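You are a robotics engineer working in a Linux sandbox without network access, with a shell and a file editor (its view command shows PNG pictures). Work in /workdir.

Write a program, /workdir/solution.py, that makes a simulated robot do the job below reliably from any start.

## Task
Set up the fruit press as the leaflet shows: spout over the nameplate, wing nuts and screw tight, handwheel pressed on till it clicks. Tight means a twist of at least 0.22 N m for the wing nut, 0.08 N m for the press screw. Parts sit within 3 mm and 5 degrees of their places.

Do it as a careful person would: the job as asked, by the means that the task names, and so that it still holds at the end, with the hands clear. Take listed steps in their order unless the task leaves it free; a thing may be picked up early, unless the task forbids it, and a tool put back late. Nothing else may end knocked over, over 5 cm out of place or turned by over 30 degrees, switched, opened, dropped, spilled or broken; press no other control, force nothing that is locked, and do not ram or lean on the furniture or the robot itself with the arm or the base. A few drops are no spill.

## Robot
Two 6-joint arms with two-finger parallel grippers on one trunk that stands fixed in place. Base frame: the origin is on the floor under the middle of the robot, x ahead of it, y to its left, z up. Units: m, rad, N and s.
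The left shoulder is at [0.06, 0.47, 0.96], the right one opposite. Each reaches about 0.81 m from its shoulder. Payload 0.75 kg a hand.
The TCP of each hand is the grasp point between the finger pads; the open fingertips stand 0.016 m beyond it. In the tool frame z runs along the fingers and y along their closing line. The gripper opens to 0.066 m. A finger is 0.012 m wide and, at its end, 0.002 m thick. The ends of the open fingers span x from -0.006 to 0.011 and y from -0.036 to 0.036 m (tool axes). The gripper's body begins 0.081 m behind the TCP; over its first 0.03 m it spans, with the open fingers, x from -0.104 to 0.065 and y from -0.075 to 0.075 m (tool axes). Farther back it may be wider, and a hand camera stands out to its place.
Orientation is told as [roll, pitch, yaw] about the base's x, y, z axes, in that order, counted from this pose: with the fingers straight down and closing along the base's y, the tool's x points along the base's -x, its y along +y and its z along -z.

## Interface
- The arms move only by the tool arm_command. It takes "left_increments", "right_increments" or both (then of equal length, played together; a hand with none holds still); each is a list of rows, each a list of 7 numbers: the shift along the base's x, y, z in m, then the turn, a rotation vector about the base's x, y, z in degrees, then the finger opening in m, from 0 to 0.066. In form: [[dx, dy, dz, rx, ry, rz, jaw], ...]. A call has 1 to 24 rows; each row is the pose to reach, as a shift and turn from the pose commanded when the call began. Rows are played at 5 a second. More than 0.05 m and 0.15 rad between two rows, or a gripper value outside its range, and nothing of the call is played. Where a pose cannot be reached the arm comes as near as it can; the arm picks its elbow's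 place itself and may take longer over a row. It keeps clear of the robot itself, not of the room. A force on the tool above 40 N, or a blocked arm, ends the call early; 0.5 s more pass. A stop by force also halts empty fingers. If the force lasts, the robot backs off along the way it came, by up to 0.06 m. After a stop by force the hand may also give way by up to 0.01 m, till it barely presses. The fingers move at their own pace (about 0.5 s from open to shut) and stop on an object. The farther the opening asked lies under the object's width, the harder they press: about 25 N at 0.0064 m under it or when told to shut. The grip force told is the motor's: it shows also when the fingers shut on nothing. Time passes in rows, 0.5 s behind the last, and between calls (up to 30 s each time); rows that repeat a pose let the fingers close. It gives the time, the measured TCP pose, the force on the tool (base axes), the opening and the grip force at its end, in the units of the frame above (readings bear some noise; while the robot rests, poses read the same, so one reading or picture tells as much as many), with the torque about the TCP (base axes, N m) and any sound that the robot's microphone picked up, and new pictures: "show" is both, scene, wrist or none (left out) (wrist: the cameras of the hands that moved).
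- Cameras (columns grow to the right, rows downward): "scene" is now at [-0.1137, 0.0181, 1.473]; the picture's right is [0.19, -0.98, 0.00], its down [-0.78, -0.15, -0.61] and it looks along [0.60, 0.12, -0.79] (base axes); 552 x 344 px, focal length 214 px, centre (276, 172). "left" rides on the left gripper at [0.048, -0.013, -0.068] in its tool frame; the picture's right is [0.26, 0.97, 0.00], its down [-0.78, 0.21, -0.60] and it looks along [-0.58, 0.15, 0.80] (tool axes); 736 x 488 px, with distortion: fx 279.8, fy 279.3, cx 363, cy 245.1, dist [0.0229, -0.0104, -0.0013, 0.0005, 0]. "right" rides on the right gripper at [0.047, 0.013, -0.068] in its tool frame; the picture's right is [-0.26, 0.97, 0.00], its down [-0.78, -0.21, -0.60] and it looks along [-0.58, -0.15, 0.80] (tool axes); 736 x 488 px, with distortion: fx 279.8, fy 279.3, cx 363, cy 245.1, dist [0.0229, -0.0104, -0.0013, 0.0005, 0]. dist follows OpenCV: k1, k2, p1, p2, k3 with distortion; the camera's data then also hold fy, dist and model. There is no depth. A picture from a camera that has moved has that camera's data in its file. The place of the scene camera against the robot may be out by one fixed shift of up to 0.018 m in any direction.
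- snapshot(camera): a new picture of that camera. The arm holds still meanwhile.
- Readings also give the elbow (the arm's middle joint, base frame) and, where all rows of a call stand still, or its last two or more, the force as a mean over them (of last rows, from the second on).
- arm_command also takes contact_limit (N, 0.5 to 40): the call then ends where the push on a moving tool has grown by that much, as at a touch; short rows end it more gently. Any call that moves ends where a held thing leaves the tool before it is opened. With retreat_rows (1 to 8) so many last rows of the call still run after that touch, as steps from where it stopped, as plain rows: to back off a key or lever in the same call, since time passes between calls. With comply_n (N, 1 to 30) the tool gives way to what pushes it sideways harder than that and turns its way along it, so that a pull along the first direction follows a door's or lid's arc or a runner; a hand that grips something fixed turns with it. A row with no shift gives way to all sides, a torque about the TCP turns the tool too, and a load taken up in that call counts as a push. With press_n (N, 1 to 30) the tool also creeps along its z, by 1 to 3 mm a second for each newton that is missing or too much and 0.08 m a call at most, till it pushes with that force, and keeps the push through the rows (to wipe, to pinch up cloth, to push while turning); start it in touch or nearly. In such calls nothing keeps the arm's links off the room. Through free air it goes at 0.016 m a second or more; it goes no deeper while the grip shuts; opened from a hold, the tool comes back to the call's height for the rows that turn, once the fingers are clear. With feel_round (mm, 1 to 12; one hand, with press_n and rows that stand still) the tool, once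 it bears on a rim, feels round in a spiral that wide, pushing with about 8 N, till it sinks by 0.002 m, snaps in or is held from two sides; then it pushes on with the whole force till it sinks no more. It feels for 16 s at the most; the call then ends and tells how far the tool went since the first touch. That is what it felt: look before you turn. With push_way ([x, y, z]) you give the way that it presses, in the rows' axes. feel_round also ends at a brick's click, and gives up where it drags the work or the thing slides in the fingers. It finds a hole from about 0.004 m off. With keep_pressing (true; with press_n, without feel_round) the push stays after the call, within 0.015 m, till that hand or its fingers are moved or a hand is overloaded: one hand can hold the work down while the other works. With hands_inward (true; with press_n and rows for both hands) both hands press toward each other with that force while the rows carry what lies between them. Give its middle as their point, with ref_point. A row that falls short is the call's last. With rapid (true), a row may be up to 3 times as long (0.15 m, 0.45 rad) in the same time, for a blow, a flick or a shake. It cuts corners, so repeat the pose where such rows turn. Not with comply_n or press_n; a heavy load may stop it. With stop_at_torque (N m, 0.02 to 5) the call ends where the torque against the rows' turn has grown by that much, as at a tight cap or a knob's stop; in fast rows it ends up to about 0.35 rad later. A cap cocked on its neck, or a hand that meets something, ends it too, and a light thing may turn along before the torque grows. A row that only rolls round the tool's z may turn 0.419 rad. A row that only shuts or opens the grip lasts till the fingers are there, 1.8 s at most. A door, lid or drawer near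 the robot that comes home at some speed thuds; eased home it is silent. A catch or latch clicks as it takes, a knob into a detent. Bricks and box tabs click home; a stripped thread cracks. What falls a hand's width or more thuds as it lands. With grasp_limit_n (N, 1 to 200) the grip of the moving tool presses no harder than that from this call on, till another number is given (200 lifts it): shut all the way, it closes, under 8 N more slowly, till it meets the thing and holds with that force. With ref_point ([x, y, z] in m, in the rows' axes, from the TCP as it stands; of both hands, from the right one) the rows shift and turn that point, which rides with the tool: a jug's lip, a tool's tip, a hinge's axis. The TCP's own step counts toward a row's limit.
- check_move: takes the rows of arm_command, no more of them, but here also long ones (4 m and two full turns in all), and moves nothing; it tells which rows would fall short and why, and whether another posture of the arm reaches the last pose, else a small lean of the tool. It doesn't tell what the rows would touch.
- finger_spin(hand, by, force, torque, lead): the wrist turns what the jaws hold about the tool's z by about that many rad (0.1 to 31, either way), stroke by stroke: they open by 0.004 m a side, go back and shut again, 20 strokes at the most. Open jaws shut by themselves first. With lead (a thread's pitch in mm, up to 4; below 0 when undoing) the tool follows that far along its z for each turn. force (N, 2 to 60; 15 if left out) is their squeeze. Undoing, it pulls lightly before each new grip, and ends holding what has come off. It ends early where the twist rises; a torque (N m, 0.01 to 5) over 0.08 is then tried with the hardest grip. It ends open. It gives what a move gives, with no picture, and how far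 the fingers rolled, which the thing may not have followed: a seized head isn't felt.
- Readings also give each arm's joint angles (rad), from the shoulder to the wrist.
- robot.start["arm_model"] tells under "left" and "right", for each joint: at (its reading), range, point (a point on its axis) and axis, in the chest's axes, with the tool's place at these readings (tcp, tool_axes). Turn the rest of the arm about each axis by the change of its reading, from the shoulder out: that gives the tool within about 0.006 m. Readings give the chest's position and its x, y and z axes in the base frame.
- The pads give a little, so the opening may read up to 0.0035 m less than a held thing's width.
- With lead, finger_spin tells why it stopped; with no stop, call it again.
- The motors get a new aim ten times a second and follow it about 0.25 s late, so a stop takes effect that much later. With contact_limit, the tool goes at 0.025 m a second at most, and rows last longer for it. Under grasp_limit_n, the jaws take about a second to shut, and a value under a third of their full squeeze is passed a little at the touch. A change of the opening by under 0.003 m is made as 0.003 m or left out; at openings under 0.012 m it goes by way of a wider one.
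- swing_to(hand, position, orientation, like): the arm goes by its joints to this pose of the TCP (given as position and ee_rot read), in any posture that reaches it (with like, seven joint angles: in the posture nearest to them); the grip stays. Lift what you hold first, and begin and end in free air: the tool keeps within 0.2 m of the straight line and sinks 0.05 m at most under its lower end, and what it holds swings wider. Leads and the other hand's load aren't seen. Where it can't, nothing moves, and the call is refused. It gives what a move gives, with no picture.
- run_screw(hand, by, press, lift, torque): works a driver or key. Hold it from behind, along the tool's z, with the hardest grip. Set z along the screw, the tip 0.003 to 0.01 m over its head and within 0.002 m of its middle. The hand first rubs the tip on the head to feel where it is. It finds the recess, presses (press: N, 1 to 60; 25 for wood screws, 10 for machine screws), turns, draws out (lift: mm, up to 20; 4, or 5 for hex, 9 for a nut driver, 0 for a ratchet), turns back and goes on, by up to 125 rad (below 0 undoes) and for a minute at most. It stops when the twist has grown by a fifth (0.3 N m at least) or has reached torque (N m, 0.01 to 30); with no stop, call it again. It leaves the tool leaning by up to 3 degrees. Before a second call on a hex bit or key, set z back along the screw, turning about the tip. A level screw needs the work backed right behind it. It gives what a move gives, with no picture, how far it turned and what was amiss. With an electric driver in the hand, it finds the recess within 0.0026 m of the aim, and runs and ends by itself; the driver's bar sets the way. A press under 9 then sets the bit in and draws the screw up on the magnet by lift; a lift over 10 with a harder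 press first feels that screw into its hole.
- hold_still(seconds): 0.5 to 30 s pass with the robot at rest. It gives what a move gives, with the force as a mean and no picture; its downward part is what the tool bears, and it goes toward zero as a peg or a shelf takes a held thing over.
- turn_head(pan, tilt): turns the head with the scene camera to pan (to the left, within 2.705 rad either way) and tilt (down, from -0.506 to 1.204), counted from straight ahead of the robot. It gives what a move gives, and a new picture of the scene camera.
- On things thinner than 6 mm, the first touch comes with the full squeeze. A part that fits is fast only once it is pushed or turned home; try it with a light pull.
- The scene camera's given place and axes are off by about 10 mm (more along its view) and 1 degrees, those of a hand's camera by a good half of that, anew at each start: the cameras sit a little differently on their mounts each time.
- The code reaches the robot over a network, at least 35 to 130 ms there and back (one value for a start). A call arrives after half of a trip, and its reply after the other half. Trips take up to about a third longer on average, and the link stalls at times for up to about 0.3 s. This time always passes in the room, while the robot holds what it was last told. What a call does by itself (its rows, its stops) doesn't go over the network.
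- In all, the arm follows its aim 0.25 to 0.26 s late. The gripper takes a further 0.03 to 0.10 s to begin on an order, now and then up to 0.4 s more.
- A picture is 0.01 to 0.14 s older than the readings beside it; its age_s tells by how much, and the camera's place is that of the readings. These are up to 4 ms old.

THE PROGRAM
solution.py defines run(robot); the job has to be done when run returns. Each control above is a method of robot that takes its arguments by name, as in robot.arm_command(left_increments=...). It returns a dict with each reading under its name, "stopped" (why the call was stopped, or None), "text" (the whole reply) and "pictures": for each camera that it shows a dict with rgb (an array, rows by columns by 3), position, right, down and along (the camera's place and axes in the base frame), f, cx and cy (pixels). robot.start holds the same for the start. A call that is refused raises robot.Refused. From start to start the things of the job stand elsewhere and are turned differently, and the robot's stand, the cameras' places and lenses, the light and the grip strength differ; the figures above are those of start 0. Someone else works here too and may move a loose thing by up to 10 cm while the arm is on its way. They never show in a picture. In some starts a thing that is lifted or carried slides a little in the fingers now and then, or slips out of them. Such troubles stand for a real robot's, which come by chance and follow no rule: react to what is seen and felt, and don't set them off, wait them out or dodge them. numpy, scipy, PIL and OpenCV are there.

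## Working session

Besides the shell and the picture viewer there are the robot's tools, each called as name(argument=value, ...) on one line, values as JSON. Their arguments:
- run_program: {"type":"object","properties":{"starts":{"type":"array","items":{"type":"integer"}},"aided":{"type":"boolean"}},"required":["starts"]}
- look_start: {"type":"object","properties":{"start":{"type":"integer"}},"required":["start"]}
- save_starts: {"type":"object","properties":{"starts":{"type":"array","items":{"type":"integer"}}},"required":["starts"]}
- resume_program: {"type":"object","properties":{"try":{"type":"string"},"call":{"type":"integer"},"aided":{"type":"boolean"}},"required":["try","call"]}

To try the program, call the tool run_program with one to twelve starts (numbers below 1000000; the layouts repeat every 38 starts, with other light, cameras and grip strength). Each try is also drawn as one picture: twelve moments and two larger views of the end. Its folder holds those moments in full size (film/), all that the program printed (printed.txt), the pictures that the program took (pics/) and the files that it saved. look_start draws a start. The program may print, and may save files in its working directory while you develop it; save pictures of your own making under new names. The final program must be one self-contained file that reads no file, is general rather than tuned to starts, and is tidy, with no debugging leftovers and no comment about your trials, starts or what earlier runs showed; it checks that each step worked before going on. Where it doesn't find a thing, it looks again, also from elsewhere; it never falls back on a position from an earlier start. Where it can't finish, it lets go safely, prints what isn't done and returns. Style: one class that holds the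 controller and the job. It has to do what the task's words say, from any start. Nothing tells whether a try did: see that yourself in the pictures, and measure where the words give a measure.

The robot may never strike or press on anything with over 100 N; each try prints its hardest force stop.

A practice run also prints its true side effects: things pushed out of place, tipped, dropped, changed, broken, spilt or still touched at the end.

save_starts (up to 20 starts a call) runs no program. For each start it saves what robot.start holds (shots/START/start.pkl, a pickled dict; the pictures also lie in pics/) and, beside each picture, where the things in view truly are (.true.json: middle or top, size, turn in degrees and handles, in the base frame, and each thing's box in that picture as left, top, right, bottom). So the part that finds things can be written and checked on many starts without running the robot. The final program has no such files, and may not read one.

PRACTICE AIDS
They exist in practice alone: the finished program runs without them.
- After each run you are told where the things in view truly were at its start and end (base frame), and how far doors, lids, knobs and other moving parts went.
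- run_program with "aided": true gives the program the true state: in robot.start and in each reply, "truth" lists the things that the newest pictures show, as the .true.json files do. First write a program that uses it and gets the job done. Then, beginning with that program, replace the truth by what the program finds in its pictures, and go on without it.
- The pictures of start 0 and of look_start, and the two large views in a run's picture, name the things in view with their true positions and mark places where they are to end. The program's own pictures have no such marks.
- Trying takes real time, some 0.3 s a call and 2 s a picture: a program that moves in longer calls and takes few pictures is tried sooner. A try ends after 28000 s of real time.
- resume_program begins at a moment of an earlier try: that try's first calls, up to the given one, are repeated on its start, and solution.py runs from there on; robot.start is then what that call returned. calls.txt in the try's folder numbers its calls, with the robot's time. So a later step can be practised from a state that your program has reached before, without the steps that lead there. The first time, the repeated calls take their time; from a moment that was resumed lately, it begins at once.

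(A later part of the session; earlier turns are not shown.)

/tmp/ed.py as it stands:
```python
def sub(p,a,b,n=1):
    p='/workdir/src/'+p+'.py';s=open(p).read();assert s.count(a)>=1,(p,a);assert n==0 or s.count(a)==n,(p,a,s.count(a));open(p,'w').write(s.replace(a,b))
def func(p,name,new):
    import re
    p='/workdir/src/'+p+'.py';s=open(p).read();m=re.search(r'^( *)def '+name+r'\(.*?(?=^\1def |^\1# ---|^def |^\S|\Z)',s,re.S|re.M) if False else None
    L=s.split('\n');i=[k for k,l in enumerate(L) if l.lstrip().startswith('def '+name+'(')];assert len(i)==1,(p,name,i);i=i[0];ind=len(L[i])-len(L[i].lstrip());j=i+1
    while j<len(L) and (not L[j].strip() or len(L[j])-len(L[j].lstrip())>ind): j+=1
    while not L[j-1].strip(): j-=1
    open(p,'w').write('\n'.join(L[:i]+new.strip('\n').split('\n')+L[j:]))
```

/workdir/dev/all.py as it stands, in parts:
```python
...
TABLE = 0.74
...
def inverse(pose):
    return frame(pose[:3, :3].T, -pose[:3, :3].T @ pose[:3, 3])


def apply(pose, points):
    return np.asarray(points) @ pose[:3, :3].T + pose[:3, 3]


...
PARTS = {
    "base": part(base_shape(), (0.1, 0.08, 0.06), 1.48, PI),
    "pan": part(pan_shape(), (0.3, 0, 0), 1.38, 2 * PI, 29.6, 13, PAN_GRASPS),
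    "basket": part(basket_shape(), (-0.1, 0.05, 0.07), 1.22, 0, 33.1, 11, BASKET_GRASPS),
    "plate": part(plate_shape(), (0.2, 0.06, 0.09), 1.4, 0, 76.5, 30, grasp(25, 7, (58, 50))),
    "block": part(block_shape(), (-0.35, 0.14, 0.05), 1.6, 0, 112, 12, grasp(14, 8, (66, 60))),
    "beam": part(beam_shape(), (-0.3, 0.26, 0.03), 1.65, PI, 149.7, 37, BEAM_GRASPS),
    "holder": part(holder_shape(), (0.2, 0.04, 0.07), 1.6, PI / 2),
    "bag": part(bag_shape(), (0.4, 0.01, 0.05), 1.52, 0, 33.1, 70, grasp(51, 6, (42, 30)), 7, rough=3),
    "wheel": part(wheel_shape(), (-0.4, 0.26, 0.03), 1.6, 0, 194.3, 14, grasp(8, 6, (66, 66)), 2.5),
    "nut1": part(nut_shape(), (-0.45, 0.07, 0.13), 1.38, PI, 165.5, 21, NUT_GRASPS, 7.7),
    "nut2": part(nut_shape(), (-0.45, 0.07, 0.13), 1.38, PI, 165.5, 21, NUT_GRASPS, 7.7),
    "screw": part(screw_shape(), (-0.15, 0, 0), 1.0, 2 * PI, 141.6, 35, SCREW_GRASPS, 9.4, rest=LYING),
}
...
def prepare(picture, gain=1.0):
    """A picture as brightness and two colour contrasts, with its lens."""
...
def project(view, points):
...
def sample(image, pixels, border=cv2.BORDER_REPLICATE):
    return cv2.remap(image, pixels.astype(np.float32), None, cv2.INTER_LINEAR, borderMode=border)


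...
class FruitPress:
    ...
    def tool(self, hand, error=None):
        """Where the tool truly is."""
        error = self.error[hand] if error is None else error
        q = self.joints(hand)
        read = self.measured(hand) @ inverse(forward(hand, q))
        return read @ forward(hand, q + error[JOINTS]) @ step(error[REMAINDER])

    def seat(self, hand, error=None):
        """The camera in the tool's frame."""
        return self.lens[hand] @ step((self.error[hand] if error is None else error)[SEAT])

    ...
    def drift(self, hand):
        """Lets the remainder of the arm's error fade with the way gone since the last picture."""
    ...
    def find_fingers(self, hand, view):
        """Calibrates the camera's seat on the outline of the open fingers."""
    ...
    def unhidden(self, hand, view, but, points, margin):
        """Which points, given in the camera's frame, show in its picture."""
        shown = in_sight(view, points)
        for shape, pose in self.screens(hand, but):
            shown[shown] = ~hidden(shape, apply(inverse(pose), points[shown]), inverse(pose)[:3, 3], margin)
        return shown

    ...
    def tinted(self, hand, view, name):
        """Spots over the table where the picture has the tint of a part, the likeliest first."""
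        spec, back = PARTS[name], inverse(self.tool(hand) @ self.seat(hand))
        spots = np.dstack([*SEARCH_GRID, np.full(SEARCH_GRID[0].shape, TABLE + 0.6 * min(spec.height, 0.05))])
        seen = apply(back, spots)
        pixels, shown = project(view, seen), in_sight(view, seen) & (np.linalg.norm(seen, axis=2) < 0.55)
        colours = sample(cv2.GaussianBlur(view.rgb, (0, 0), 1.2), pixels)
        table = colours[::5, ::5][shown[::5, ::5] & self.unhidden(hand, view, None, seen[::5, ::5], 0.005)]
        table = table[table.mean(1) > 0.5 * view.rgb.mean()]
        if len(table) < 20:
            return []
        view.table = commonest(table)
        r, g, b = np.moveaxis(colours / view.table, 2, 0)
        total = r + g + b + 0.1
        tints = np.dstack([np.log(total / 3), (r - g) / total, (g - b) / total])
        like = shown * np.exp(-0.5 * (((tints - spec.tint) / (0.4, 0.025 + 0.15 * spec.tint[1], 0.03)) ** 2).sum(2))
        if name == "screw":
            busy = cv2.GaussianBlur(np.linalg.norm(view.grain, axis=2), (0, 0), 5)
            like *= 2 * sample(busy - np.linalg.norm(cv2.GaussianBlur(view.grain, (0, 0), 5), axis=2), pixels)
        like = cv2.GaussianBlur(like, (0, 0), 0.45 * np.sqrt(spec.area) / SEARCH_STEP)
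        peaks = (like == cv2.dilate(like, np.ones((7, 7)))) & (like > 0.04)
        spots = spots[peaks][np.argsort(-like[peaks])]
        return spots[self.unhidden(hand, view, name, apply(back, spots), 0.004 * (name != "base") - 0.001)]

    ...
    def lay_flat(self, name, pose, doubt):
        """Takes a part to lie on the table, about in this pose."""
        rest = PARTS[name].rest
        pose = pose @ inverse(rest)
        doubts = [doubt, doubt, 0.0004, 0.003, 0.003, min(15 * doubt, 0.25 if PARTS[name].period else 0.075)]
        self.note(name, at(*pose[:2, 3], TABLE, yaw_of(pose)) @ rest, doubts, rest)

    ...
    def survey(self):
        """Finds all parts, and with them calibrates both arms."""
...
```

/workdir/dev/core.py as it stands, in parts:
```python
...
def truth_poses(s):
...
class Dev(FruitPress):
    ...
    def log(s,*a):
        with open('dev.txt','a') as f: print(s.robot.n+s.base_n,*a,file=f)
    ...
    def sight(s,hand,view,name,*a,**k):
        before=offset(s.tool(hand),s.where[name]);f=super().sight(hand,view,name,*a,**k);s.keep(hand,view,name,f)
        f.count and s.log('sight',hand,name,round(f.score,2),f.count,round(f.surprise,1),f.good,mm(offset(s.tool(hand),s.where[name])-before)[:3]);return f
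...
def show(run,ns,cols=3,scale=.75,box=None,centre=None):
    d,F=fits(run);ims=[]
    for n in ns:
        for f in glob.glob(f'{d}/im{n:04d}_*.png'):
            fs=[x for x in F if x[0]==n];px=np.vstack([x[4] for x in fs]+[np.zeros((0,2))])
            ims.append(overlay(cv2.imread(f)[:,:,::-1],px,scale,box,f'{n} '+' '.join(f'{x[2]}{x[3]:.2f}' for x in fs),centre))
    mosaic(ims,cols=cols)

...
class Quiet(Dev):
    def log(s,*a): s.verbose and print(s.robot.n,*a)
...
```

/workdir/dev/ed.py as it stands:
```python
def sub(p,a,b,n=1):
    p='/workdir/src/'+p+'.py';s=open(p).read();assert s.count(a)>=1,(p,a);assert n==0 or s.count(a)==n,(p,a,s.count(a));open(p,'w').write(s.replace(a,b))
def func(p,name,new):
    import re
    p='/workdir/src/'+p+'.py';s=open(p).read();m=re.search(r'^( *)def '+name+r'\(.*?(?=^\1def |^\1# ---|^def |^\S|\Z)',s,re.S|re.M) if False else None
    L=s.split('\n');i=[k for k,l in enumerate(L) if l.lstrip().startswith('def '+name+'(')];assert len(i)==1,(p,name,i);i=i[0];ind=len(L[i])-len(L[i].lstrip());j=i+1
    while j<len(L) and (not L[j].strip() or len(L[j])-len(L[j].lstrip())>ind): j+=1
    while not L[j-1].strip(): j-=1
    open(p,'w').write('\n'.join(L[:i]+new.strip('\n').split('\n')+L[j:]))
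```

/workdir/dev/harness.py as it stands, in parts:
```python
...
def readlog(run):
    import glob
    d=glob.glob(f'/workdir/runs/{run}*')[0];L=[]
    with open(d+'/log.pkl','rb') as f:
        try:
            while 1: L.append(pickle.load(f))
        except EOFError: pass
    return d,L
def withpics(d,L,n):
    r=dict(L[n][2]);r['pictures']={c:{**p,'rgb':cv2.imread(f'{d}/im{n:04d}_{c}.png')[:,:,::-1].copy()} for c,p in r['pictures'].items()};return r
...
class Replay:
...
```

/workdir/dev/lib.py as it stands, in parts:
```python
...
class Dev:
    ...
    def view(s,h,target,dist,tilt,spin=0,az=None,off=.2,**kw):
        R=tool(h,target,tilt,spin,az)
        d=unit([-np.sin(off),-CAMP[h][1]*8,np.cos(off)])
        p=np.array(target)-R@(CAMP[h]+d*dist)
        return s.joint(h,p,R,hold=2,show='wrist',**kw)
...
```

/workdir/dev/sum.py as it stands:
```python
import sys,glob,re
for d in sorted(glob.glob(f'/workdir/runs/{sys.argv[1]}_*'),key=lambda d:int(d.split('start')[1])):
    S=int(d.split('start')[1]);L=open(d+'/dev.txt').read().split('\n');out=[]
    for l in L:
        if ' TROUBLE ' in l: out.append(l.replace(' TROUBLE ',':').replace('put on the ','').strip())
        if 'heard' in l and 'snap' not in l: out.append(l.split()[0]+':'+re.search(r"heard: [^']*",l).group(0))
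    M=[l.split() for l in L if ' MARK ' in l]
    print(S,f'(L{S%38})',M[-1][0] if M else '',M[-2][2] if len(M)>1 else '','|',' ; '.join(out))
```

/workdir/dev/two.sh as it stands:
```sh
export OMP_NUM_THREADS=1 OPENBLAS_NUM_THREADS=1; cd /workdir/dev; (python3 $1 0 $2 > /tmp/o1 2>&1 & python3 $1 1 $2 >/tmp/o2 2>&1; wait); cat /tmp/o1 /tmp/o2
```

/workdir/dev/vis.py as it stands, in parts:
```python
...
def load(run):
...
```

run_program(starts=[245,247,248,249,250,251,252,253,254,255,256,277], aided=true)

```text
start 245: the program ran to its end; ended at 778 s after 390 calls; force stops 0; side effects: none; picture: runs/041_start245/film.png
truly, at the start (base frame, m): press base middle [0.445, 0.145, 0.833], turned -78.0 degrees; juice pan middle [0.489, 0.413, 0.752], turned -107.0 degrees; slatted basket middle [0.485, -0.072, 0.775], turned -83.0 degrees; apple pulp bag middle [0.447, -0.361, 0.77], turned -2.0 degrees; pressing plate middle [0.506, 0.576, 0.763], turned 15.0 degrees; thrust block middle [0.333, 0.392, 0.753], turned 38.0 degrees; press beam middle [0.294, 0.085, 0.752], turned 86.0 degrees; wing nut middle [0.255, 0.252, 0.75], turned 110.0 degrees; wing nut middle [0.583, -0.179, 0.75], turned -48.0 degrees; handwheel middle [0.356, -0.276, 0.75], turned 5.0 degrees; screw holder middle [0.396, -0.175, 0.765], turned -90.0 degrees
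truly, at the end (base frame, m): press base middle [0.328, 0.042, 0.833], turned -93.0 degrees; juice pan middle [0.422, 0.433, 0.752], turned -105.0 degrees; slatted basket middle [0.59, -0.34, 0.775], turned -94.0 degrees; apple pulp bag middle [0.447, -0.361, 0.77], turned -2.0 degrees; pressing plate middle [0.506, 0.576, 0.763], turned 15.0 degrees; thrust block middle [0.333, 0.392, 0.753], turned 38.0 degrees; press beam middle [0.332, 0.572, 0.752], turned -158.0 degrees; wing nut middle [0.255, 0.252, 0.75], turned 110.0 degrees; wing nut middle [0.583, -0.179, 0.75], turned -48.0 degrees; press screw middle [0.498, 0.169, 0.751], turned 91.0 degrees; handwheel middle [0.356, -0.276, 0.75], turned 5.0 degrees; screw holder middle [0.396, -0.175, 0.765], turned -90.0 degrees
put on the pan: not found: pan
put on the pan: not found: pan
put on the pan: not found: pan
put on the pan: not found: pan
put on the pan: not found: pan
put on the pan: not found: pan
Not done: put on the pan; put on the basket; put on the bag; put on the plate; put on the block; put on the beam; put on the nut1; tighten the nut1; put on the nut2; tighten the nut2; put on the screw; tighten the screw; put on the wheel; press the handwheel home

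start 247: the program ran to its end; ended at 1498 s after 1000 calls; force stops 0; side effects: none; picture: runs/041_start247/film.png
truly, at the start (base frame, m): press base middle [0.517, 0.009, 0.833], turned -96.0 degrees; juice pan middle [0.54, 0.262, 0.752], turned -167.0 degrees; slatted basket middle [0.32, -0.436, 0.775], turned 76.0 degrees; apple pulp bag middle [0.629, -0.44, 0.77], turned 105.0 degrees; pressing plate middle [0.515, 0.446, 0.763], turned 83.0 degrees; thrust block middle [0.362, 0.278, 0.753], turned 60.0 degrees; press beam middle [0.272, 0.129, 0.752], turned -84.0 degrees; wing nut middle [0.363, 0.171, 0.75], turned 66.0 degrees; wing nut middle [0.355, -0.05, 0.75], turned 71.0 degrees; press screw middle [0.269, -0.242, 0.751], turned -116.0 degrees; handwheel middle [0.532, -0.542, 0.75], turned -107.0 degrees; screw holder middle [0.296, -0.274, 0.765], turned -129.0 degrees
truly, at the end (base frame, m): press base middle [0.409, -0.054, 0.833], turned -83.0 degrees; juice pan middle [0.395, -0.057, 0.782], turned -83.0 degrees; slatted basket middle [0.41, -0.053, 0.809], turned 148.0 degrees; apple pulp bag middle [0.409, -0.054, 0.804], turned 142.0 degrees; pressing plate middle [0.409, -0.052, 0.839], turned -121.0 degrees; thrust block middle [0.409, -0.052, 0.865], turned -27.0 degrees; press beam middle [0.41, -0.055, 0.902], turned 97.0 degrees; wing nut middle [0.397, 0.046, 0.916], turned -66.0 degrees; wing nut middle [0.421, -0.153, 0.916], turned 2.0 degrees; handwheel middle [0.41, -0.055, 0.944], turned -41.0 degrees; screw holder middle [0.294, -0.275, 0.765], turned -128.0 degrees
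put on the screw: the arm was stopped on its way
The fruit press is set up.

start 248: the program ran to its end; ended at 531 s after 244 calls; force stops 0; side effects: none; picture: runs/041_start248/film.png
truly, at the start (base frame, m): press base middle [0.55, 0.028, 0.833], turned -116.0 degrees; juice pan middle [0.542, 0.321, 0.752], turned -95.0 degrees; slatted basket middle [0.612, -0.3, 0.775], turned 164.0 degrees; apple pulp bag middle [0.675, -0.441, 0.77], turned 145.0 degrees; pressing plate middle [0.391, 0.425, 0.763], turned 91.0 degrees; thrust block middle [0.363, 0.319, 0.753], turned -109.0 degrees; press beam middle [0.337, 0.07, 0.752], turned -94.0 degrees; wing nut middle [0.32, 0.236, 0.75], turned -89.0 degrees; wing nut middle [0.368, -0.121, 0.75], turned -138.0 degrees; press screw middle [0.37, -0.189, 0.751], turned -178.0 degrees; handwheel middle [0.432, -0.389, 0.75], turned -15.0 degrees; screw holder middle [0.446, -0.275, 0.765], turned -90.0 degrees
truly, at the end (base frame, m): press base middle [0.55, 0.028, 0.833], turned -116.0 degrees; juice pan middle [0.542, 0.321, 0.752], turned -95.0 degrees; slatted basket middle [0.612, -0.3, 0.775], turned 164.0 degrees; apple pulp bag middle [0.675, -0.441, 0.77], turned 145.0 degrees; pressing plate middle [0.391, 0.425, 0.763], turned 91.0 degrees; thrust block middle [0.363, 0.319, 0.753], turned -109.0 degrees; press beam middle [0.337, 0.07, 0.752], turned -94.0 degrees; wing nut middle [0.32, 0.236, 0.75], turned -89.0 degrees; wing nut middle [0.368, -0.121, 0.75], turned -138.0 degrees; press screw middle [0.37, -0.189, 0.751], turned -178.0 degrees; handwheel middle [0.432, -0.389, 0.75], turned -15.0 degrees; screw holder middle [0.446, -0.275, 0.765], turned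 -90.0 degrees
find the parts: not found: pan
find the parts: not found: pan
find the parts: not found: pan
find the parts: not found: pan
find the parts: not found: pan
find the parts: not found: pan
Not done: find the parts; draw the base within reach; find the nameplate; put on the pan; put on the basket; put on the bag; put on the plate; put on the block; put on the beam; put on the nut1; tighten the nut1; put on the nut2; tighten the nut2; put on the screw; tighten the screw; put on the wheel; press the handwheel home

start 249: the program ran to its end; ended at 1747 s after 1056 calls; force stops 1, the hardest at 40 N; side effects: none; picture: runs/041_start249/film.png
truly, at the start (base frame, m): press base middle [0.496, 0.07, 0.833], turned -90.0 degrees; juice pan middle [0.52, 0.394, 0.752], turned 46.0 degrees; slatted basket middle [0.524, -0.188, 0.775], turned -123.0 degrees; apple pulp bag middle [0.549, -0.342, 0.77], turned -161.0 degrees; pressing plate middle [0.32, 0.398, 0.763], turned 70.0 degrees; thrust block middle [0.279, 0.255, 0.753], turned 59.0 degrees; press beam middle [0.309, 0.071, 0.752], turned 96.0 degrees; wing nut middle [0.398, 0.249, 0.75], turned 36.0 degrees; wing nut middle [0.261, -0.217, 0.75], turned -2.0 degrees; press screw middle [0.433, -0.474, 0.751], turned -56.0 degrees; handwheel middle [0.43, -0.38, 0.75], turned -136.0 degrees; screw holder middle [0.396, -0.225, 0.765], turned -90.0 degrees
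truly, at the end (base frame, m): press base middle [0.352, 0.007, 0.833], turned -81.0 degrees; juice pan middle [0.336, 0.005, 0.782], turned -81.0 degrees; slatted basket middle [0.351, 0.006, 0.809], turned -38.0 degrees; apple pulp bag middle [0.352, 0.006, 0.804], turned -107.0 degrees; pressing plate middle [0.351, 0.007, 0.839], turned 37.0 degrees; thrust block middle [0.35, 0.007, 0.865], turned 54.0 degrees; press beam middle [0.351, 0.007, 0.902], turned 99.0 degrees; wing nut middle [0.336, 0.106, 0.916], turned -64.0 degrees; wing nut middle [0.367, -0.092, 0.916], turned 40.0 degrees; press screw middle [0.351, 0.007, 0.913], turned -41.0 degrees; handwheel middle [0.666, 0.164, 0.768], turned -178.0 degrees; screw holder middle [0.396, -0.225, 0.765], turned -90.0 degrees
put on the wheel: the arm was stopped on its way
put on the wheel: the wheel is not held as it should be
put on the wheel: the arm was stopped on its way
put on the wheel: the hand was stopped
put on the wheel: not found: wheel
put on the wheel: not found: wheel
Not done: put on the wheel; press the handwheel home

start 250: the program ran to its end; ended at 1386 s after 879 calls; force stops 0; side effects: none; picture: runs/041_start250/film.png
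truly, at the start (base frame, m): press base middle [0.453, 0.082, 0.833], turned -91.0 degrees; juice pan middle [0.517, 0.391, 0.752], turned 110.0 degrees; slatted basket middle [0.29, -0.152, 0.775], turned -172.0 degrees; apple pulp bag middle [0.566, -0.16, 0.77], turned 98.0 degrees; pressing plate middle [0.318, 0.357, 0.763], turned -128.0 degrees; thrust block middle [0.597, 0.251, 0.753], turned -106.0 degrees; press beam middle [0.58, 0.055, 0.752], turned 92.0 degrees; wing nut middle [0.402, 0.255, 0.75], turned 171.0 degrees; wing nut middle [0.303, 0.039, 0.75], turned -100.0 degrees; press screw middle [0.353, -0.371, 0.751], turned 83.0 degrees; handwheel middle [0.456, -0.398, 0.75], turned -167.0 degrees; screw holder middle [0.396, -0.225, 0.765], turned -90.0 degrees
truly, at the end (base frame, m): press base middle [0.353, 0.028, 0.833], turned -115.0 degrees; juice pan middle [0.339, 0.035, 0.782], turned -115.0 degrees; slatted basket middle [0.353, 0.029, 0.809], turned -179.0 degrees; pressing plate middle [0.352, 0.028, 0.839], turned -155.0 degrees; thrust block middle [0.353, 0.028, 0.865], turned -134.0 degrees; press beam middle [0.352, 0.03, 0.902], turned 65.0 degrees; wing nut middle [0.395, 0.119, 0.916], turned 125.0 degrees; wing nut middle [0.31, -0.062, 0.916], turned -119.0 degrees; press screw middle [0.352, 0.03, 0.913], turned -116.0 degrees; handwheel middle [0.352, 0.03, 0.944], turned -72.0 degrees; screw holder middle [0.396, -0.225, 0.765], turned -90.0 degrees
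The fruit press is set up.

start 251: the program ran to its end; ended at 1038 s after 547 calls; force stops 0; side effects: none; picture: runs/041_start251/film.png
truly, at the start (base frame, m): press base middle [0.621, -0.06, 0.833], turned -88.0 degrees; juice pan middle [0.663, 0.231, 0.752], turned -18.0 degrees; slatted basket middle [0.694, -0.288, 0.775], turned -14.0 degrees; apple pulp bag middle [0.691, -0.479, 0.77], turned 38.0 degrees; pressing plate middle [0.457, 0.338, 0.763], turned -63.0 degrees; thrust block middle [0.523, 0.167, 0.753], turned 85.0 degrees; press beam middle [0.49, -0.07, 0.752], turned -96.0 degrees; wing nut middle [0.408, -0.137, 0.75], turned 32.0 degrees; wing nut middle [0.413, -0.189, 0.75], turned 165.0 degrees; press screw middle [0.444, -0.405, 0.751], turned 105.0 degrees; handwheel middle [0.475, -0.267, 0.75], turned -131.0 degrees; screw holder middle [0.546, -0.375, 0.765], turned -90.0 degrees
truly, at the end (base frame, m): press base middle [0.417, -0.049, 0.833], turned -91.0 degrees; juice pan middle [0.61, 0.298, 0.752], turned -20.0 degrees; slatted basket middle [0.694, -0.288, 0.775], turned -14.0 degrees; apple pulp bag middle [0.691, -0.479, 0.77], turned 38.0 degrees; pressing plate middle [0.457, 0.338, 0.763], turned -63.0 degrees; thrust block middle [0.523, 0.167, 0.753], turned 85.0 degrees; press beam middle [0.495, -0.494, 0.752], turned -179.0 degrees; wing nut middle [0.477, -0.343, 0.75], turned 1.0 degrees; wing nut middle [0.599, -0.431, 0.75], turned -179.0 degrees; press screw middle [0.444, -0.405, 0.751], turned 105.0 degrees; handwheel middle [0.475, -0.267, 0.75], turned -131.0 degrees; screw holder middle [0.546, -0.375, 0.765], turned -90.0 degrees
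find the parts: not found: pan
find the parts: not found: pan
find the parts: not found: pan
put on the pan: the hand was stopped
put on the pan: not found: pan
put on the pan: not found: pan
put on the pan: not found: pan
put on the pan: not found: pan
put on the pan: the arm was stopped on its way
Not done: put on the pan; put on the basket; put on the bag; put on the plate; put on the block; put on the beam; put on the nut1; tighten the nut1; put on the nut2; tighten the nut2; put on the screw; tighten the screw; put on the wheel; press the handwheel home

start 252: the program ran to its end; ended at 1578 s after 1053 calls; force stops 0; side effects: none; picture: runs/041_start252/film.png
truly, at the start (base frame, m): press base middle [0.594, -0.063, 0.833], turned 174.0 degrees; juice pan middle [0.518, 0.184, 0.752], turned 85.0 degrees; slatted basket middle [0.653, -0.243, 0.775], turned -88.0 degrees; apple pulp bag middle [0.602, -0.37, 0.77], turned 6.0 degrees; pressing plate middle [0.512, 0.363, 0.763], turned 70.0 degrees; thrust block middle [0.384, 0.379, 0.753], turned 112.0 degrees; press beam middle [0.388, -0.046, 0.752], turned -71.0 degrees; wing nut middle [0.351, 0.184, 0.75], turned 110.0 degrees; wing nut middle [0.553, -0.513, 0.75], turned -60.0 degrees; press screw middle [0.443, -0.488, 0.751], turned 128.0 degrees; handwheel middle [0.387, -0.316, 0.75], turned -132.0 degrees; screw holder middle [0.496, -0.275, 0.765], turned -90.0 degrees
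truly, at the end (base frame, m): press base middle [0.387, -0.048, 0.833], turned 100.0 degrees; juice pan middle [0.402, -0.045, 0.782], turned 101.0 degrees; slatted basket middle [0.387, -0.047, 0.809], turned -78.0 degrees; apple pulp bag middle [0.387, -0.048, 0.804], turned 35.0 degrees; pressing plate middle [0.386, -0.047, 0.839], turned -116.0 degrees; thrust block middle [0.386, -0.047, 0.865], turned -72.0 degrees; press beam middle [0.387, -0.047, 0.902], turned -79.0 degrees; wing nut middle [0.369, 0.051, 0.916], turned 119.0 degrees; wing nut middle [0.405, -0.146, 0.916], turned 27.0 degrees; press screw middle [0.387, -0.047, 0.913], turned -128.0 degrees; handwheel middle [0.387, -0.047, 0.944], turned -104.0 degrees; screw holder middle [0.496, -0.275, 0.765], turned -90.0 degrees
The fruit press is set up.

start 253: the program ran to its end; ended at 1652 s after 1067 calls; force stops 0; side effects: none; picture: runs/041_start253/film.png
truly, at the start (base frame, m): press base middle [0.425, -0.075, 0.833], turned -95.0 degrees; juice pan middle [0.485, 0.218, 0.752], turned -99.0 degrees; slatted basket middle [0.496, -0.316, 0.775], turned -65.0 degrees; apple pulp bag middle [0.304, -0.56, 0.77], turned -78.0 degrees; pressing plate middle [0.295, 0.404, 0.763], turned -40.0 degrees; thrust block middle [0.339, 0.179, 0.753], turned -141.0 degrees; press beam middle [0.246, -0.101, 0.752], turned -113.0 degrees; wing nut middle [0.227, 0.085, 0.75], turned -32.0 degrees; wing nut middle [0.559, -0.082, 0.75], turned 126.0 degrees; press screw middle [0.282, -0.401, 0.751], turned 75.0 degrees; handwheel middle [0.264, -0.282, 0.75], turned -110.0 degrees; screw holder middle [0.346, -0.375, 0.765], turned -90.0 degrees; fruit press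 leaflet middle [0.717, -0.073, 0.873], turned -93.0 degrees
truly, at the end (base frame, m): press base middle [0.408, -0.042, 0.833], turned -103.0 degrees; juice pan middle [0.393, -0.039, 0.782], turned -103.0 degrees; slatted basket middle [0.407, -0.043, 0.809], turned -29.0 degrees; pressing plate middle [0.407, -0.042, 0.839], turned 129.0 degrees; thrust block middle [0.407, -0.042, 0.865], turned 161.0 degrees; press beam middle [0.408, -0.042, 0.902], turned 77.0 degrees; wing nut middle [0.43, 0.056, 0.916], turned 89.0 degrees; wing nut middle [0.386, -0.139, 0.916], turned -160.0 degrees; press screw middle [0.408, -0.042, 0.913], turned 48.0 degrees; handwheel middle [0.408, -0.042, 0.944], turned 117.0 degrees; screw holder middle [0.347, -0.375, 0.765], turned -88.0 degrees
put on the bag: the bag does not sit in its place
put on the block: the block does not sit in its place
put on the screw: the hand was stopped
put on the wheel: the hand was stopped
The fruit press is set up.

start 254: the program ran to its end; ended at 1464 s after 949 calls; force stops 0; side effects: none; picture: runs/041_start254/film.png
truly, at the start (base frame, m): press base middle [0.448, 0.144, 0.833], turned -82.0 degrees; juice pan middle [0.499, 0.398, 0.752], turned -96.0 degrees; slatted basket middle [0.527, -0.097, 0.775], turned -140.0 degrees; apple pulp bag middle [0.592, -0.257, 0.77], turned -1.0 degrees; pressing plate middle [0.312, 0.559, 0.763], turned -74.0 degrees; thrust block middle [0.329, 0.378, 0.753], turned -101.0 degrees; press beam middle [0.302, 0.21, 0.752], turned -87.0 degrees; wing nut middle [0.52, 0.554, 0.75], turned -124.0 degrees; wing nut middle [0.467, -0.329, 0.75], turned -61.0 degrees; press screw middle [0.27, -0.007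, 0.751], turned -155.0 degrees; handwheel middle [0.402, -0.085, 0.75], turned -77.0 degrees; screw holder middle [0.396, -0.175, 0.765], turned -90.0 degrees
truly, at the end (base frame, m): press base middle [0.343, 0.03, 0.833], turned -103.0 degrees; juice pan middle [0.329, 0.034, 0.782], turned -103.0 degrees; slatted basket middle [0.344, 0.031, 0.809], turned -76.0 degrees; pressing plate middle [0.344, 0.03, 0.839], turned -146.0 degrees; thrust block middle [0.344, 0.03, 0.865], turned -147.0 degrees; press beam middle [0.343, 0.03, 0.902], turned -103.0 degrees; wing nut middle [0.366, 0.128, 0.916], turned 122.0 degrees; wing nut middle [0.321, -0.067, 0.916], turned 34.0 degrees; press screw middle [0.343, 0.03, 0.913], turned 167.0 degrees; handwheel middle [0.343, 0.03, 0.944], turned -57.0 degrees; screw holder middle [0.396, -0.175, 0.765], turned -90.0 degrees
The fruit press is set up.

start 255: the program ran to its end; ended at 1837 s after 1115 calls; force stops 0; side effects: none; picture: runs/041_start255/film.png
truly, at the start (base frame, m): press base middle [0.498, -0.095, 0.833], turned -68.0 degrees; juice pan middle [0.554, 0.183, 0.752], turned -91.0 degrees; slatted basket middle [0.516, -0.366, 0.775], turned -167.0 degrees; apple pulp bag middle [0.655, -0.456, 0.77], turned 36.0 degrees; pressing plate middle [0.394, 0.305, 0.763], turned 104.0 degrees; thrust block middle [0.321, -0.004, 0.753], turned 142.0 degrees; press beam middle [0.305, -0.314, 0.752], turned 79.0 degrees; wing nut middle [0.233, -0.09, 0.75], turned 139.0 degrees; wing nut middle [0.47, -0.52, 0.75], turned 4.0 degrees; press screw middle [0.376, -0.581, 0.751], turned -151.0 degrees; handwheel middle [0.375, -0.498, 0.75], turned -148.0 degrees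; screw holder middle [0.396, -0.375, 0.765], turned -90.0 degrees
truly, at the end (base frame, m): press base middle [0.398, -0.053, 0.833], turned -70.0 degrees; juice pan middle [0.384, -0.058, 0.782], turned -70.0 degrees; slatted basket middle [0.399, -0.053, 0.809], turned -101.0 degrees; apple pulp bag middle [0.399, -0.055, 0.804], turned 81.0 degrees; pressing plate middle [0.397, -0.053, 0.839], turned -55.0 degrees; thrust block middle [0.398, -0.053, 0.865], turned 175.0 degrees; press beam middle [0.398, -0.054, 0.902], turned 110.0 degrees; wing nut middle [0.365, 0.041, 0.916], turned 65.0 degrees; press screw middle [0.398, -0.054, 0.913], turned -129.0 degrees; handwheel middle [0.398, -0.054, 0.944], turned -96.0 degrees; screw holder middle [0.396, -0.375, 0.765], turned -90.0 degrees
find the parts: not found: pan
find the parts: not found: pan
find the parts: not found: pan
find the parts: not found: pan
tighten the nut2: the nut2 binds short of its seat
The fruit press is set up.

start 256: the program ran to its end; ended at 1697 s after 1126 calls; force stops 0; side effects: none; picture: runs/041_start256/film.png
truly, at the start (base frame, m): press base middle [0.443, 0.124, 0.833], turned 178.0 degrees; juice pan middle [0.411, 0.36, 0.752], turned 35.0 degrees; slatted basket middle [0.462, -0.113, 0.775], turned 38.0 degrees; apple pulp bag middle [0.554, -0.322, 0.77], turned -123.0 degrees; pressing plate middle [0.362, 0.542, 0.763], turned 75.0 degrees; thrust block middle [0.256, 0.411, 0.753], turned -97.0 degrees; press beam middle [0.257, 0.178, 0.752], turned -92.0 degrees; wing nut middle [0.241, 0.015, 0.75], turned -112.0 degrees; wing nut middle [0.296, 0.0, 0.75], turned -74.0 degrees; press screw middle [0.236, -0.064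, 0.751], turned -17.0 degrees; handwheel middle [0.281, -0.395, 0.75], turned -80.0 degrees; screw holder middle [0.346, -0.225, 0.765], turned -90.0 degrees
truly, at the end (base frame, m): press base middle [0.401, -0.052, 0.833], turned 119.0 degrees; juice pan middle [0.415, -0.045, 0.782], turned 118.0 degrees; slatted basket middle [0.401, -0.051, 0.809], turned 143.0 degrees; apple pulp bag middle [0.401, -0.052, 0.804], turned -104.0 degrees; pressing plate middle [0.401, -0.051, 0.839], turned -121.0 degrees; thrust block middle [0.402, -0.051, 0.865], turned 69.0 degrees; press beam middle [0.402, -0.053, 0.902], turned -61.0 degrees; wing nut middle [0.45, -0.14, 0.916], turned 165.0 degrees; wing nut middle [0.353, 0.036, 0.916], turned -120.0 degrees; press screw middle [0.402, -0.053, 0.913], turned -65.0 degrees; handwheel middle [0.402, -0.053, 0.944], turned -156.0 degrees; screw holder middle [0.346, -0.225, 0.765], turned -90.0 degrees
put on the bag: the bag does not sit in its place
put on the nut2: the arm was stopped on its way
The fruit press is set up.

start 277: the program ran to its end; ended at 1420 s after 913 calls; force stops 0; side effects: none; picture: runs/041_start277/film.png
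truly, at the start (base frame, m): press base middle [0.434, -0.075, 0.833], turned 13.0 degrees; juice pan middle [0.502, 0.197, 0.752], turned 176.0 degrees; slatted basket middle [0.479, -0.321, 0.775], turned 6.0 degrees; apple pulp bag middle [0.518, -0.438, 0.77], turned 4.0 degrees; pressing plate middle [0.34, 0.486, 0.763], turned -127.0 degrees; thrust block middle [0.278, 0.171, 0.753], turned -168.0 degrees; press beam middle [0.234, -0.064, 0.752], turned 100.0 degrees; wing nut middle [0.265, 0.11, 0.75], turned 178.0 degrees; wing nut middle [0.273, -0.216, 0.75], turned -158.0 degrees; press screw middle [0.254, -0.39, 0.751], turned 57.0 degrees; handwheel middle [0.272, -0.291, 0.75], turned 101.0 degrees; screw holder middle [0.346, -0.275, 0.765], turned -90.0 degrees; fruit press leaflet middle [0.7, -0.011, 0.873], turned -88.0 degrees; juice pitcher middle [0.752, -0.421, 0.815], turned -70.0 degrees
truly, at the end (base frame, m): press base middle [0.364, -0.043, 0.833], turned 68.0 degrees; juice pan middle [0.377, -0.049, 0.782], turned 67.0 degrees; slatted basket middle [0.364, -0.043, 0.809], turned 27.0 degrees; pressing plate middle [0.364, -0.043, 0.839], turned -129.0 degrees; thrust block middle [0.364, -0.043, 0.865], turned -147.0 degrees; press beam middle [0.365, -0.043, 0.902], turned 67.0 degrees; wing nut middle [0.403, 0.049, 0.916], turned 46.0 degrees; wing nut middle [0.326, -0.136, 0.916], turned -163.0 degrees; handwheel middle [0.365, -0.043, 0.944], turned 109.0 degrees; screw holder middle [0.346, -0.275, 0.765], turned -90.0 degrees
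The fruit press is set up.
```

```bash
cd /workdir/dev; cat /tmp/t33.out; python3 sum.py 041 | cut -c1-420; grep "search.* pan " ../runs/041_start248/dev.txt | head -14
```

```text
152 24 s worst (11, 'plate') [('pan', np.float64(0.5))] screw 1.03
156 20 s worst (12, 'bag') [] screw 1.24
158 17 s worst (8, 'bag') [] screw 1.08
160 26 s worst (9, 'plate') [('pan', np.float64(0.33))] screw 1.58
162 19 s worst (4, 'nut1') [] screw 1.33
164 27 s worst (6, 'basket') [('pan', np.float64(0.21))] screw 1.25
190 25 s worst (13, 'screw') [('pan', np.float64(0.43))] screw 1.26
193 108 s worst (7, 'wheel') [('pan', np.float64(0.36))] screw 1.41
195 314 s worst (7, 'plate') [('pan', np.float64(0.94))] screw 1.11
200 129 s worst (3, 'plate') [] screw 1.53
202 207 s worst (5, 'screw') [('pan', np.float64(0.21)), ('nut2', np.float64(0.98))] screw 1.31
205 76 s worst (4, 'plate') [('pan', np.float64(0.5))] screw 1.09
228 99 s worst (11, 'basket') [('pan', np.float64(0.41))] screw 1.19
239 62 s worst (9, 'wheel') [] screw 1.45
154 29 s worst (6, 'nut2') [('pan', np.float64(0.45))] screw 1.44
157 26 s worst (7, 'basket') [('pan', np.float64(0.96))] screw 1.09
159 23 s worst (11, 'screw') [] screw 1.27
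161 27 s worst (8, 'screw') [('pan', np.float64(0.33))] screw 1.1
163 22 s worst (8, 'bag') [] screw 1.21
165 25 s worst (6, 'wheel') [('pan', np.float64(0.38))] screw 1.45
192 42 s worst (7, 'nut2') [('pan', np.float64(0.92))] screw 1.46
194 193 s worst (12, 'screw') [] screw 1.14
198 258 s worst (9, 'plate') [('pan', np.float64(0.57))] screw 1.21
201 117 s worst (9, 'bag') [] screw 1.34
204 194 s worst (8, 'plate') [('pan', np.float64(0.38))] screw 1.13
206 43 s worst (14, 'plate') [] screw 1.26
233 99 s worst (7, 'basket') [('pan', np.float64(0.36))] screw 1.01
243 69 s worst (3, 'plate') [('pan', np.float64(0.47))] screw 1.24
245 (L17) 390 nameplatef | 209:pan not found: pan ; 245:pan not found: pan ; 281:pan not found: pan ; 317:pan not found: pan ; 353:pan not found: pan ; 389:pan not found: pan
247 (L19) 1000 homep | 783:screw the arm was stopped on its way
248 (L20) 244  | 60:find the parts not found: pan ; 98:find the parts not found: pan ; 136:find the parts not found: pan ; 174:find the parts not found: pan ; 212:find the parts not found: pan ; 243:find the parts not found: pan
249 (L21) 1056 screwt | 924:heard: thud ; 924:wheel the arm was stopped on its way ; 965:wheel the wheel is not held as it should be ; 970:wheel the arm was stopped on its way ; 971:heard: thud ; 972:wheel the hand was stopped ; 1011:wheel not found: wheel ; 1055:wheel not found: wheel
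250 (L22) 879 homep | 
251 (L23) 547 nameplatef | 53:find the parts not found: pan ; 90:find the parts not found: pan ; 123:find the parts not found: pan ; 350:pan the hand was stopped ; 389:pan not found: pan ; 425:pan not found: pan ; 461:pan not found: pan ; 504:pan not found: pan ; 542:pan the arm was stopped on its way
252 (L24) 1053 homep | 
253 (L25) 1067 homep | 187:bag the bag does not sit in its place ; 313:block the block does not sit in its place ; 821:screw the hand was stopped ; 1001:wheel the hand was stopped
254 (L26) 949 homep | 
255 (L27) 1115 homep | 60:find the parts not found: pan ; 93:find the parts not found: pan ; 123:find the parts not found: pan ; 153:find the parts not found: pan ; 895:tighten the nut2 the nut2 binds short of its seat
256 (L28) 1126 homep | 349:bag the bag does not sit in its place ; 718:heard: thud ; 718:nut2 the arm was stopped on its way
277 (L11) 913 homep | 
4 search left pan 0.25 [0.482 0.238 0.74 ] False
6 search left pan 0.27 [0.485 0.213 0.74 ] False
8 search left pan 0.42 [ 0.329 -0.097  0.74 ] False
10 search left pan 0.33 [0.314 0.504 0.74 ] False
12 search left pan 0.24 [0.431 0.167 0.74 ] False
14 search left pan 0.27 [0.485 0.247 0.74 ] False
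17 search right pan 0.21 [0.436 0.225 0.74 ] False
19 search right pan 0.25 [ 0.528 -0.383  0.74 ] False
21 search right pan 0.36 [0.324 0.206 0.74 ] False
23 search right pan 0.06 [ 0.386 -0.478  0.74 ] False
25 search right pan 0.14 [ 0.438 -0.594  0.74 ] False
27 search right pan 0.24 [ 0.47  -0.171  0.74 ] False
30 search left pan 0.31 [ 0.333 -0.112  0.74 ] False
32 search left pan 0.23 [0.466 0.235 0.74 ] False
```

```bash
cd /workdir/dev; cat > t36.py <<'EOF'
from core import *
os.chdir('/tmp')
class S(Quiet):
    verbose=False
    def search(s,hand,view,name,*a,**k):
        if name=='pan' and s.robot.n in (4,6,12,14):
            sp=s.tinted(hand,view,name);print(s.robot.n,view.table,view.rgb.mean(),'spots',sp[:8,:2].round(3).tolist())
        return super().search(hand,view,name,*a,**k)
r=Replay('041_start248',14);s=S(r)
try: s.survey()
except End: pass
show('041_start248',[4,6,12,14],2,.7)
EOF
python3 t36.py
```

```text
4 [124.6372 122.4583 126.6411] 102.395775 spots [[0.431, 0.216], [0.41, -0.144], [0.659, -0.012]]
6 [124.0187 121.8068 125.9409] 109.24702 spots [[0.482, 0.249], [0.497, -0.165]]
12 [118.7547 116.8717 121.4479] 98.95201 spots [[0.392, 0.549], [0.413, 0.24]]
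14 [120.8523 117.895  120.6734] 106.570786 spots [[0.518, 0.489], [0.485, 0.267]]
```

View /workdir/dev/v.png

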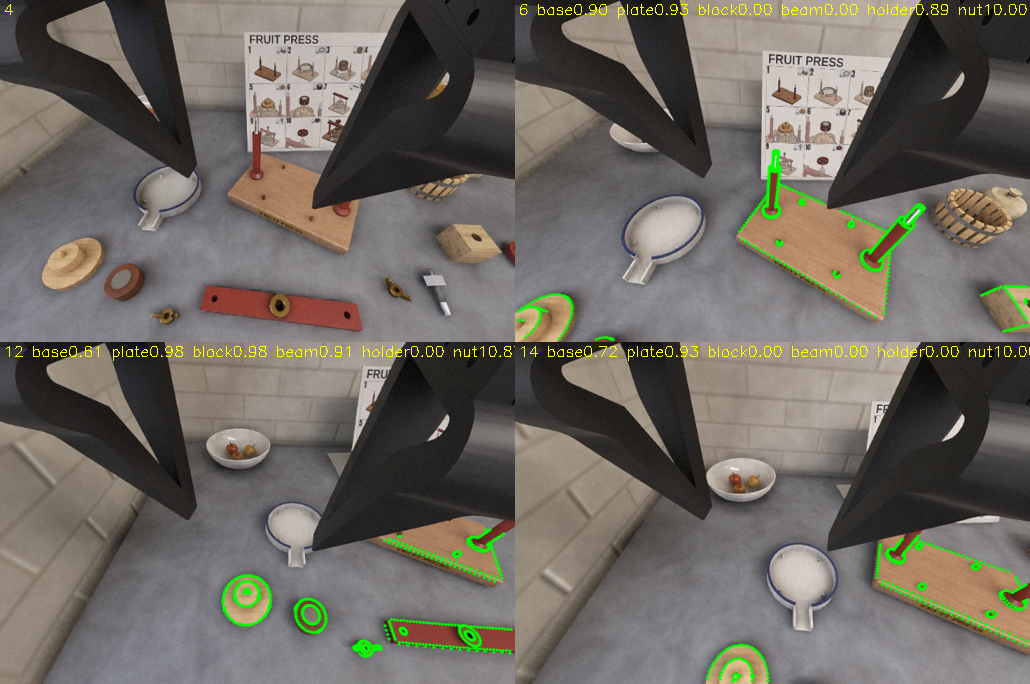

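```bash
cd /workdir/dev; cat > t37.py <<'EOF'
"calibrated states at the overview pictures, parts at their true places"
from core import *
os.chdir('/tmp')
class T(Quiet):
    verbose=False
R=[r for p in sys.argv[2].split(',') for r in sorted(glob.glob(f'/workdir/runs/{p}_start*'))];out=[]
for r in R[int(sys.argv[1])::2]:
    S=int(r.split('start')[1]);run=r.split('/')[-1];d,L=readlog(run);s=T(Record(start=withpics(d,L,0),n=0));P=truth_poses(S);cal=set();k=0;good=0
    for n,p in P.items(): s.lay_flat(n,p,.001)
    for i in range(1,len(L)-1):
        if 'left_position' in L[i][2]: s.reading=L[i][2]
        if L[i][0]!='snapshot': continue
        h=L[i][1]['camera'];p=withpics(d,L,i)['pictures'][h]
        tot=p['rgb'].astype(np.float32)+(tot if L[i-1][0]=='snapshot' else 0)
        if L[i+1][0]=='snapshot': continue
        p['rgb']=tot;s.drift(h);v=prepare(p);v.keen=prepare(p,2)
        if h not in cal and s.find_fingers(h,v): cal.add(h)
        g=sum(s.sight(h,v,n,.68).good for n in P if n!='screw');k+=1;good+=g>0
        if g>1: out.append((run,i,h,{a:copy.deepcopy(b) for a,b in s.__dict__.items() if a!='robot'},{**p,'rgb':tot.astype(np.uint16)}))
        if k==12: break
    print(S,good,end='; ',flush=True)
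    pickle.dump(out,open(f'/workdir/data/ov_{run}.pkl','wb'));out=[]
EOF
time sh two.sh t37.py 038,039,040,041; du -sh ../data; df -h /workdir | tail -1
```

```text
152 12; 156 12; 158 12; 160 12; 162 12; 164 12; 190 12; 193 12; 195 12; 200 12; 202 12; 205 12; 228 12; 239 12; 245 12; 248 12; 250 12; 252 12; 254 12; 256 12; 154 12; 157 12; 159 12; 161 12; 163 12; 165 12; 192 12; 194 12; 198 12; 201 12; 204 12; 206 12; 233 12; 243 12; 247 12; 249 12; 251 12; 253 12; 255 12; 277 12; 1.1G	../data
/dev/vda        252G   11G   71G  13% /
real	1m46.232s
user	3m25.624s
sys	0m2.471s
```

```bash
cd /workdir/dev; cat > ovs.py <<'EOF'
from core import *
class T(Quiet):
    verbose=False
def views(files,keen=True):
    for f in files:
        for run,i,h,st,p in pickle.load(open(f,'rb')):
            s=T.__new__(T);s.__dict__.update(st);s.robot=Record(n=i);v=prepare(p)
            if keen: v.keen=prepare(p,2)
            yield run,i,h,s,v
FILES=sorted(glob.glob('/workdir/data/ov_*.pkl'))
EOF
cat > t38.py <<'EOF'
from ovs import *
acc={};tab=[]
for run,i,h,s,v in views(FILES,False):
    if i>30 and 0: continue
    back=inverse(s.tool(h)@s.seat(h));W=dict(s.where);s.where={}
    s.tinted(h,v,'pan');s.where=W
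    if not hasattr(v,'table'): continue
    rgb=cv2.GaussianBlur(v.rgb,(0,0),1.2)
    def tints(c):
        r,g,b=np.moveaxis(c/v.table,-1,0);t=r+g+b+.1;return np.stack([np.log(t/3),(r-g)/t,(g-b)/t],-1)
    free=[]
    for n,p in W.items():
        spec=PARTS[n];fp=apply(p,spec.footprint);c=fp.mean(0);pts=np.vstack([c+(fp-c)*k for k in (.2,.5,.75)]);pts[:,2]=TABLE+.6*min(spec.height,.05)
        seen=apply(back,pts)
        if np.linalg.norm(seen,axis=1).max()<.55 and s.unhidden(h,v,n,seen,.002).all():
            acc.setdefault(n.rstrip('12'),[]).append(np.median(tints(sample(rgb,project(v,seen)[None])[0]),0))
    C=np.array([p[:2,3] for p in W.values()]);g=np.mgrid[C[:,0].min():C[:,0].max():.02,C[:,1].min():C[:,1].max():.02].reshape(2,-1).T;seen=apply(back,np.c_[g,np.full(len(g),TABLE)])
    ok=s.unhidden(h,v,None,seen,.015)
    if ok.sum()>10: t=tints(sample(rgb,project(v,seen[ok])[None])[0]);acc.setdefault('table',[]).append(np.median(t,0));acc.setdefault('tablepx',[]).extend(t[::10])
for n,a in acc.items():
    a=np.array(a);print(n,len(a),PARTS[n+'1'*(n=='nut')].tint if 'table' not in n else '',*[np.percentile(a[:,k],[1,10,50,90,99]).round(2+(k>0)) for k in range(3)])
EOF
time python3 t38.py
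```

```text
base 41 [0.1  0.08 0.06] [-0.1  -0.02  0.08  0.15  0.22] [0.078 0.084 0.092 0.098 0.101] [0.082 0.084 0.086 0.088 0.089]
block 142 [-0.35  0.14  0.05] [-0.41 -0.32 -0.15  0.13  0.32] [0.013 0.019 0.047 0.068 0.098] [0.007 0.015 0.039 0.053 0.067]
beam 92 [-0.3   0.26  0.03] [-0.49 -0.44 -0.36 -0.23 -0.13] [0.199 0.241 0.286 0.305 0.312] [0.031 0.037 0.046 0.05  0.052]
table 472  [-0.07  0.01  0.06  0.12  0.19] [-0.004 -0.002 -0.     0.001  0.003] [-0.006 -0.003 -0.001  0.002  0.005]
tablepx 4279  [-0.22 -0.07  0.06  0.16  0.25] [-0.006 -0.004 -0.     0.003  0.007] [-0.009 -0.004 -0.001  0.004  0.008]
pan 108 [0.3 0.  0. ] [0.16 0.34 0.43 0.53 0.56] [-0.001  0.001  0.005  0.009  0.016] [0.007 0.011 0.016 0.021 0.029]
nut 294 [-0.45  0.07  0.13] [-0.84 -0.78 -0.65 -0.48 -0.29] [0.08  0.088 0.105 0.118 0.125] [0.126 0.136 0.16  0.174 0.186]
wheel 122 [-0.4   0.26  0.03] [-0.7  -0.6  -0.52 -0.43 -0.35] [0.219 0.243 0.271 0.29  0.3  ] [0.03  0.034 0.039 0.043 0.045]
holder 153 [0.2  0.04 0.07] [0.1  0.16 0.26 0.32 0.35] [0.017 0.032 0.041 0.049 0.054] [0.057 0.07  0.078 0.084 0.088]
basket 111 [-0.1   0.05  0.07] [-0.63 -0.54 -0.39 -0.26 -0.22] [0.011 0.022 0.045 0.054 0.058] [0.01  0.02  0.058 0.077 0.084]
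screw 134 [-0.15  0.    0.  ] [-0.33 -0.23 -0.11  0.    0.07] [-0.001  0.001  0.007  0.012  0.015] [-0.002  0.001  0.009  0.014  0.017]
bag 109 [0.4  0.01 0.05] [0.18 0.23 0.3  0.38 0.42] [0.008 0.013 0.019 0.027 0.031] [0.039 0.049 0.06  0.068 0.072]
plate 118 [0.2  0.06 0.09] [-0.05  0.1   0.21  0.28  0.34] [0.043 0.048 0.06  0.072 0.078] [0.082 0.088 0.095 0.101 0.104]
real	0m43.843s
user	0m41.909s
sys	0m1.612s
```

```bash
cd /workdir/dev; cat > t39.py <<'EOF'
from ovs import *
acc={}
for run,i,h,s,v in views(FILES[int(sys.argv[1])::4],False):
    back=inverse(s.tool(h)@s.seat(h));W=dict(s.where)
    for n,p in W.items():
        s.where=W;spec=PARTS[n];pts=apply(p,spec.footprint);seen=apply(back,pts)
        if np.linalg.norm(seen.mean(0))<.5 and s.unhidden(h,v,n,seen,.002).mean()>(.6 if n=='base' else .85):
            s.where={};sp=s.tinted(h,v,n);C=[apply(W[m],PARTS[m].footprint).mean(0) for m in W if m.rstrip('12')==n.rstrip('12')]
            d=np.linalg.norm((sp-pts.mean(0))[:,:2],axis=1) if len(sp) else np.array([9.]);k=np.flatnonzero(d<.012+.35*spec.radius)
            acc.setdefault(n.rstrip('12'),[]).append((k[0] if len(k) else 99,d[k[0]] if len(k) else 0))
for n,a in sorted(acc.items()):
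    a=np.array(a);print(n,len(a),'first',(a[:,0]==0).sum(),'top2',(a[:,0]<2).sum(),'top6',(a[:,0]<6).sum(),'none',(a[:,0]==99).sum(),'d',np.percentile(a[:,1],90).round(3))
EOF
python3 - <<'EOF'
from ed import *
for a,b in [('(0.1, 0.08, 0.06), 1.48','(0.08, 0.09, 0.085), 1.48'),('(0.3, 0, 0), 1.38','(0.43, 0.005, 0.016), 1.38'),('(-0.1, 0.05, 0.07), 1.22','(-0.2, 0.05, 0.07), 1.22'),('(0.2, 0.06, 0.09), 1.4','(0.2, 0.06, 0.095), 1.4'),
 ('(-0.3, 0.26, 0.03), 1.65','(-0.35, 0.28, 0.045), 1.65'),('(0.2, 0.04, 0.07), 1.6','(0.25, 0.04, 0.078), 1.6'),('(0.4, 0.01, 0.05), 1.52','(0.3, 0.02, 0.06), 1.52'),('(-0.4, 0.26, 0.03), 1.6','(-0.5, 0.27, 0.04), 1.6'),('(-0.15, 0, 0), 1.0','(-0.1, 0.007, 0.009), 1.0')]: sub('b_parts',a,b)
sub('b_parts','(-0.45, 0.07, 0.13)','(-0.6, 0.1, 0.15)',2)
sub('e_find','''            like *= 2 * sample(busy - np.linalg.norm(cv2.GaussianBlur(view.grain, (0, 0), 5), axis=2), pixels)
''','''            like *= 2 * sample(busy - np.linalg.norm(cv2.GaussianBlur(view.grain, (0, 0), 5), axis=2), pixels)
        else:
            like *= 1 - np.exp(-0.5 * ((tints / (0.25, 0.012, 0.012)) ** 2).sum(2))
''')
EOF
time sh two.sh t39.py
```

```text
bag 18 first 18 top2 18 top6 18 none 0 d 0.007
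base 40 first 40 top2 40 top6 40 none 0 d 0.032
basket 17 first 6 top2 16 top6 16 none 1 d 0.022
beam 22 first 0 top2 3 top6 3 none 19 d 0.038
block 34 first 11 top2 15 top6 31 none 0 d 0.007
holder 34 first 31 top2 34 top6 34 none 0 d 0.009
nut 62 first 31 top2 47 top6 62 none 0 d 0.006
pan 23 first 19 top2 23 top6 23 none 0 d 0.01
plate 21 first 9 top2 20 top6 21 none 0 d 0.016
screw 29 first 23 top2 27 top6 27 none 2 d 0.017
wheel 33 first 16 top2 25 top6 33 none 0 d 0.003
bag 19 first 19 top2 19 top6 19 none 0 d 0.009
base 40 first 40 top2 40 top6 40 none 0 d 0.034
basket 21 first 8 top2 18 top6 19 none 2 d 0.025
beam 23 first 0 top2 2 top6 2 none 21 d 0.0
block 29 first 15 top2 23 top6 29 none 0 d 0.006
holder 35 first 29 top2 34 top6 35 none 0 d 0.014
nut 70 first 18 top2 43 top6 70 none 0 d 0.005
pan 25 first 9 top2 25 top6 25 none 0 d 0.013
plate 26 first 19 top2 26 top6 26 none 0 d 0.016
screw 21 first 19 top2 20 top6 20 none 1 d 0.016
wheel 23 first 7 top2 17 top6 23 none 0 d 0.003
real	0m18.415s
user	0m35.451s
sys	0m0.529s
```

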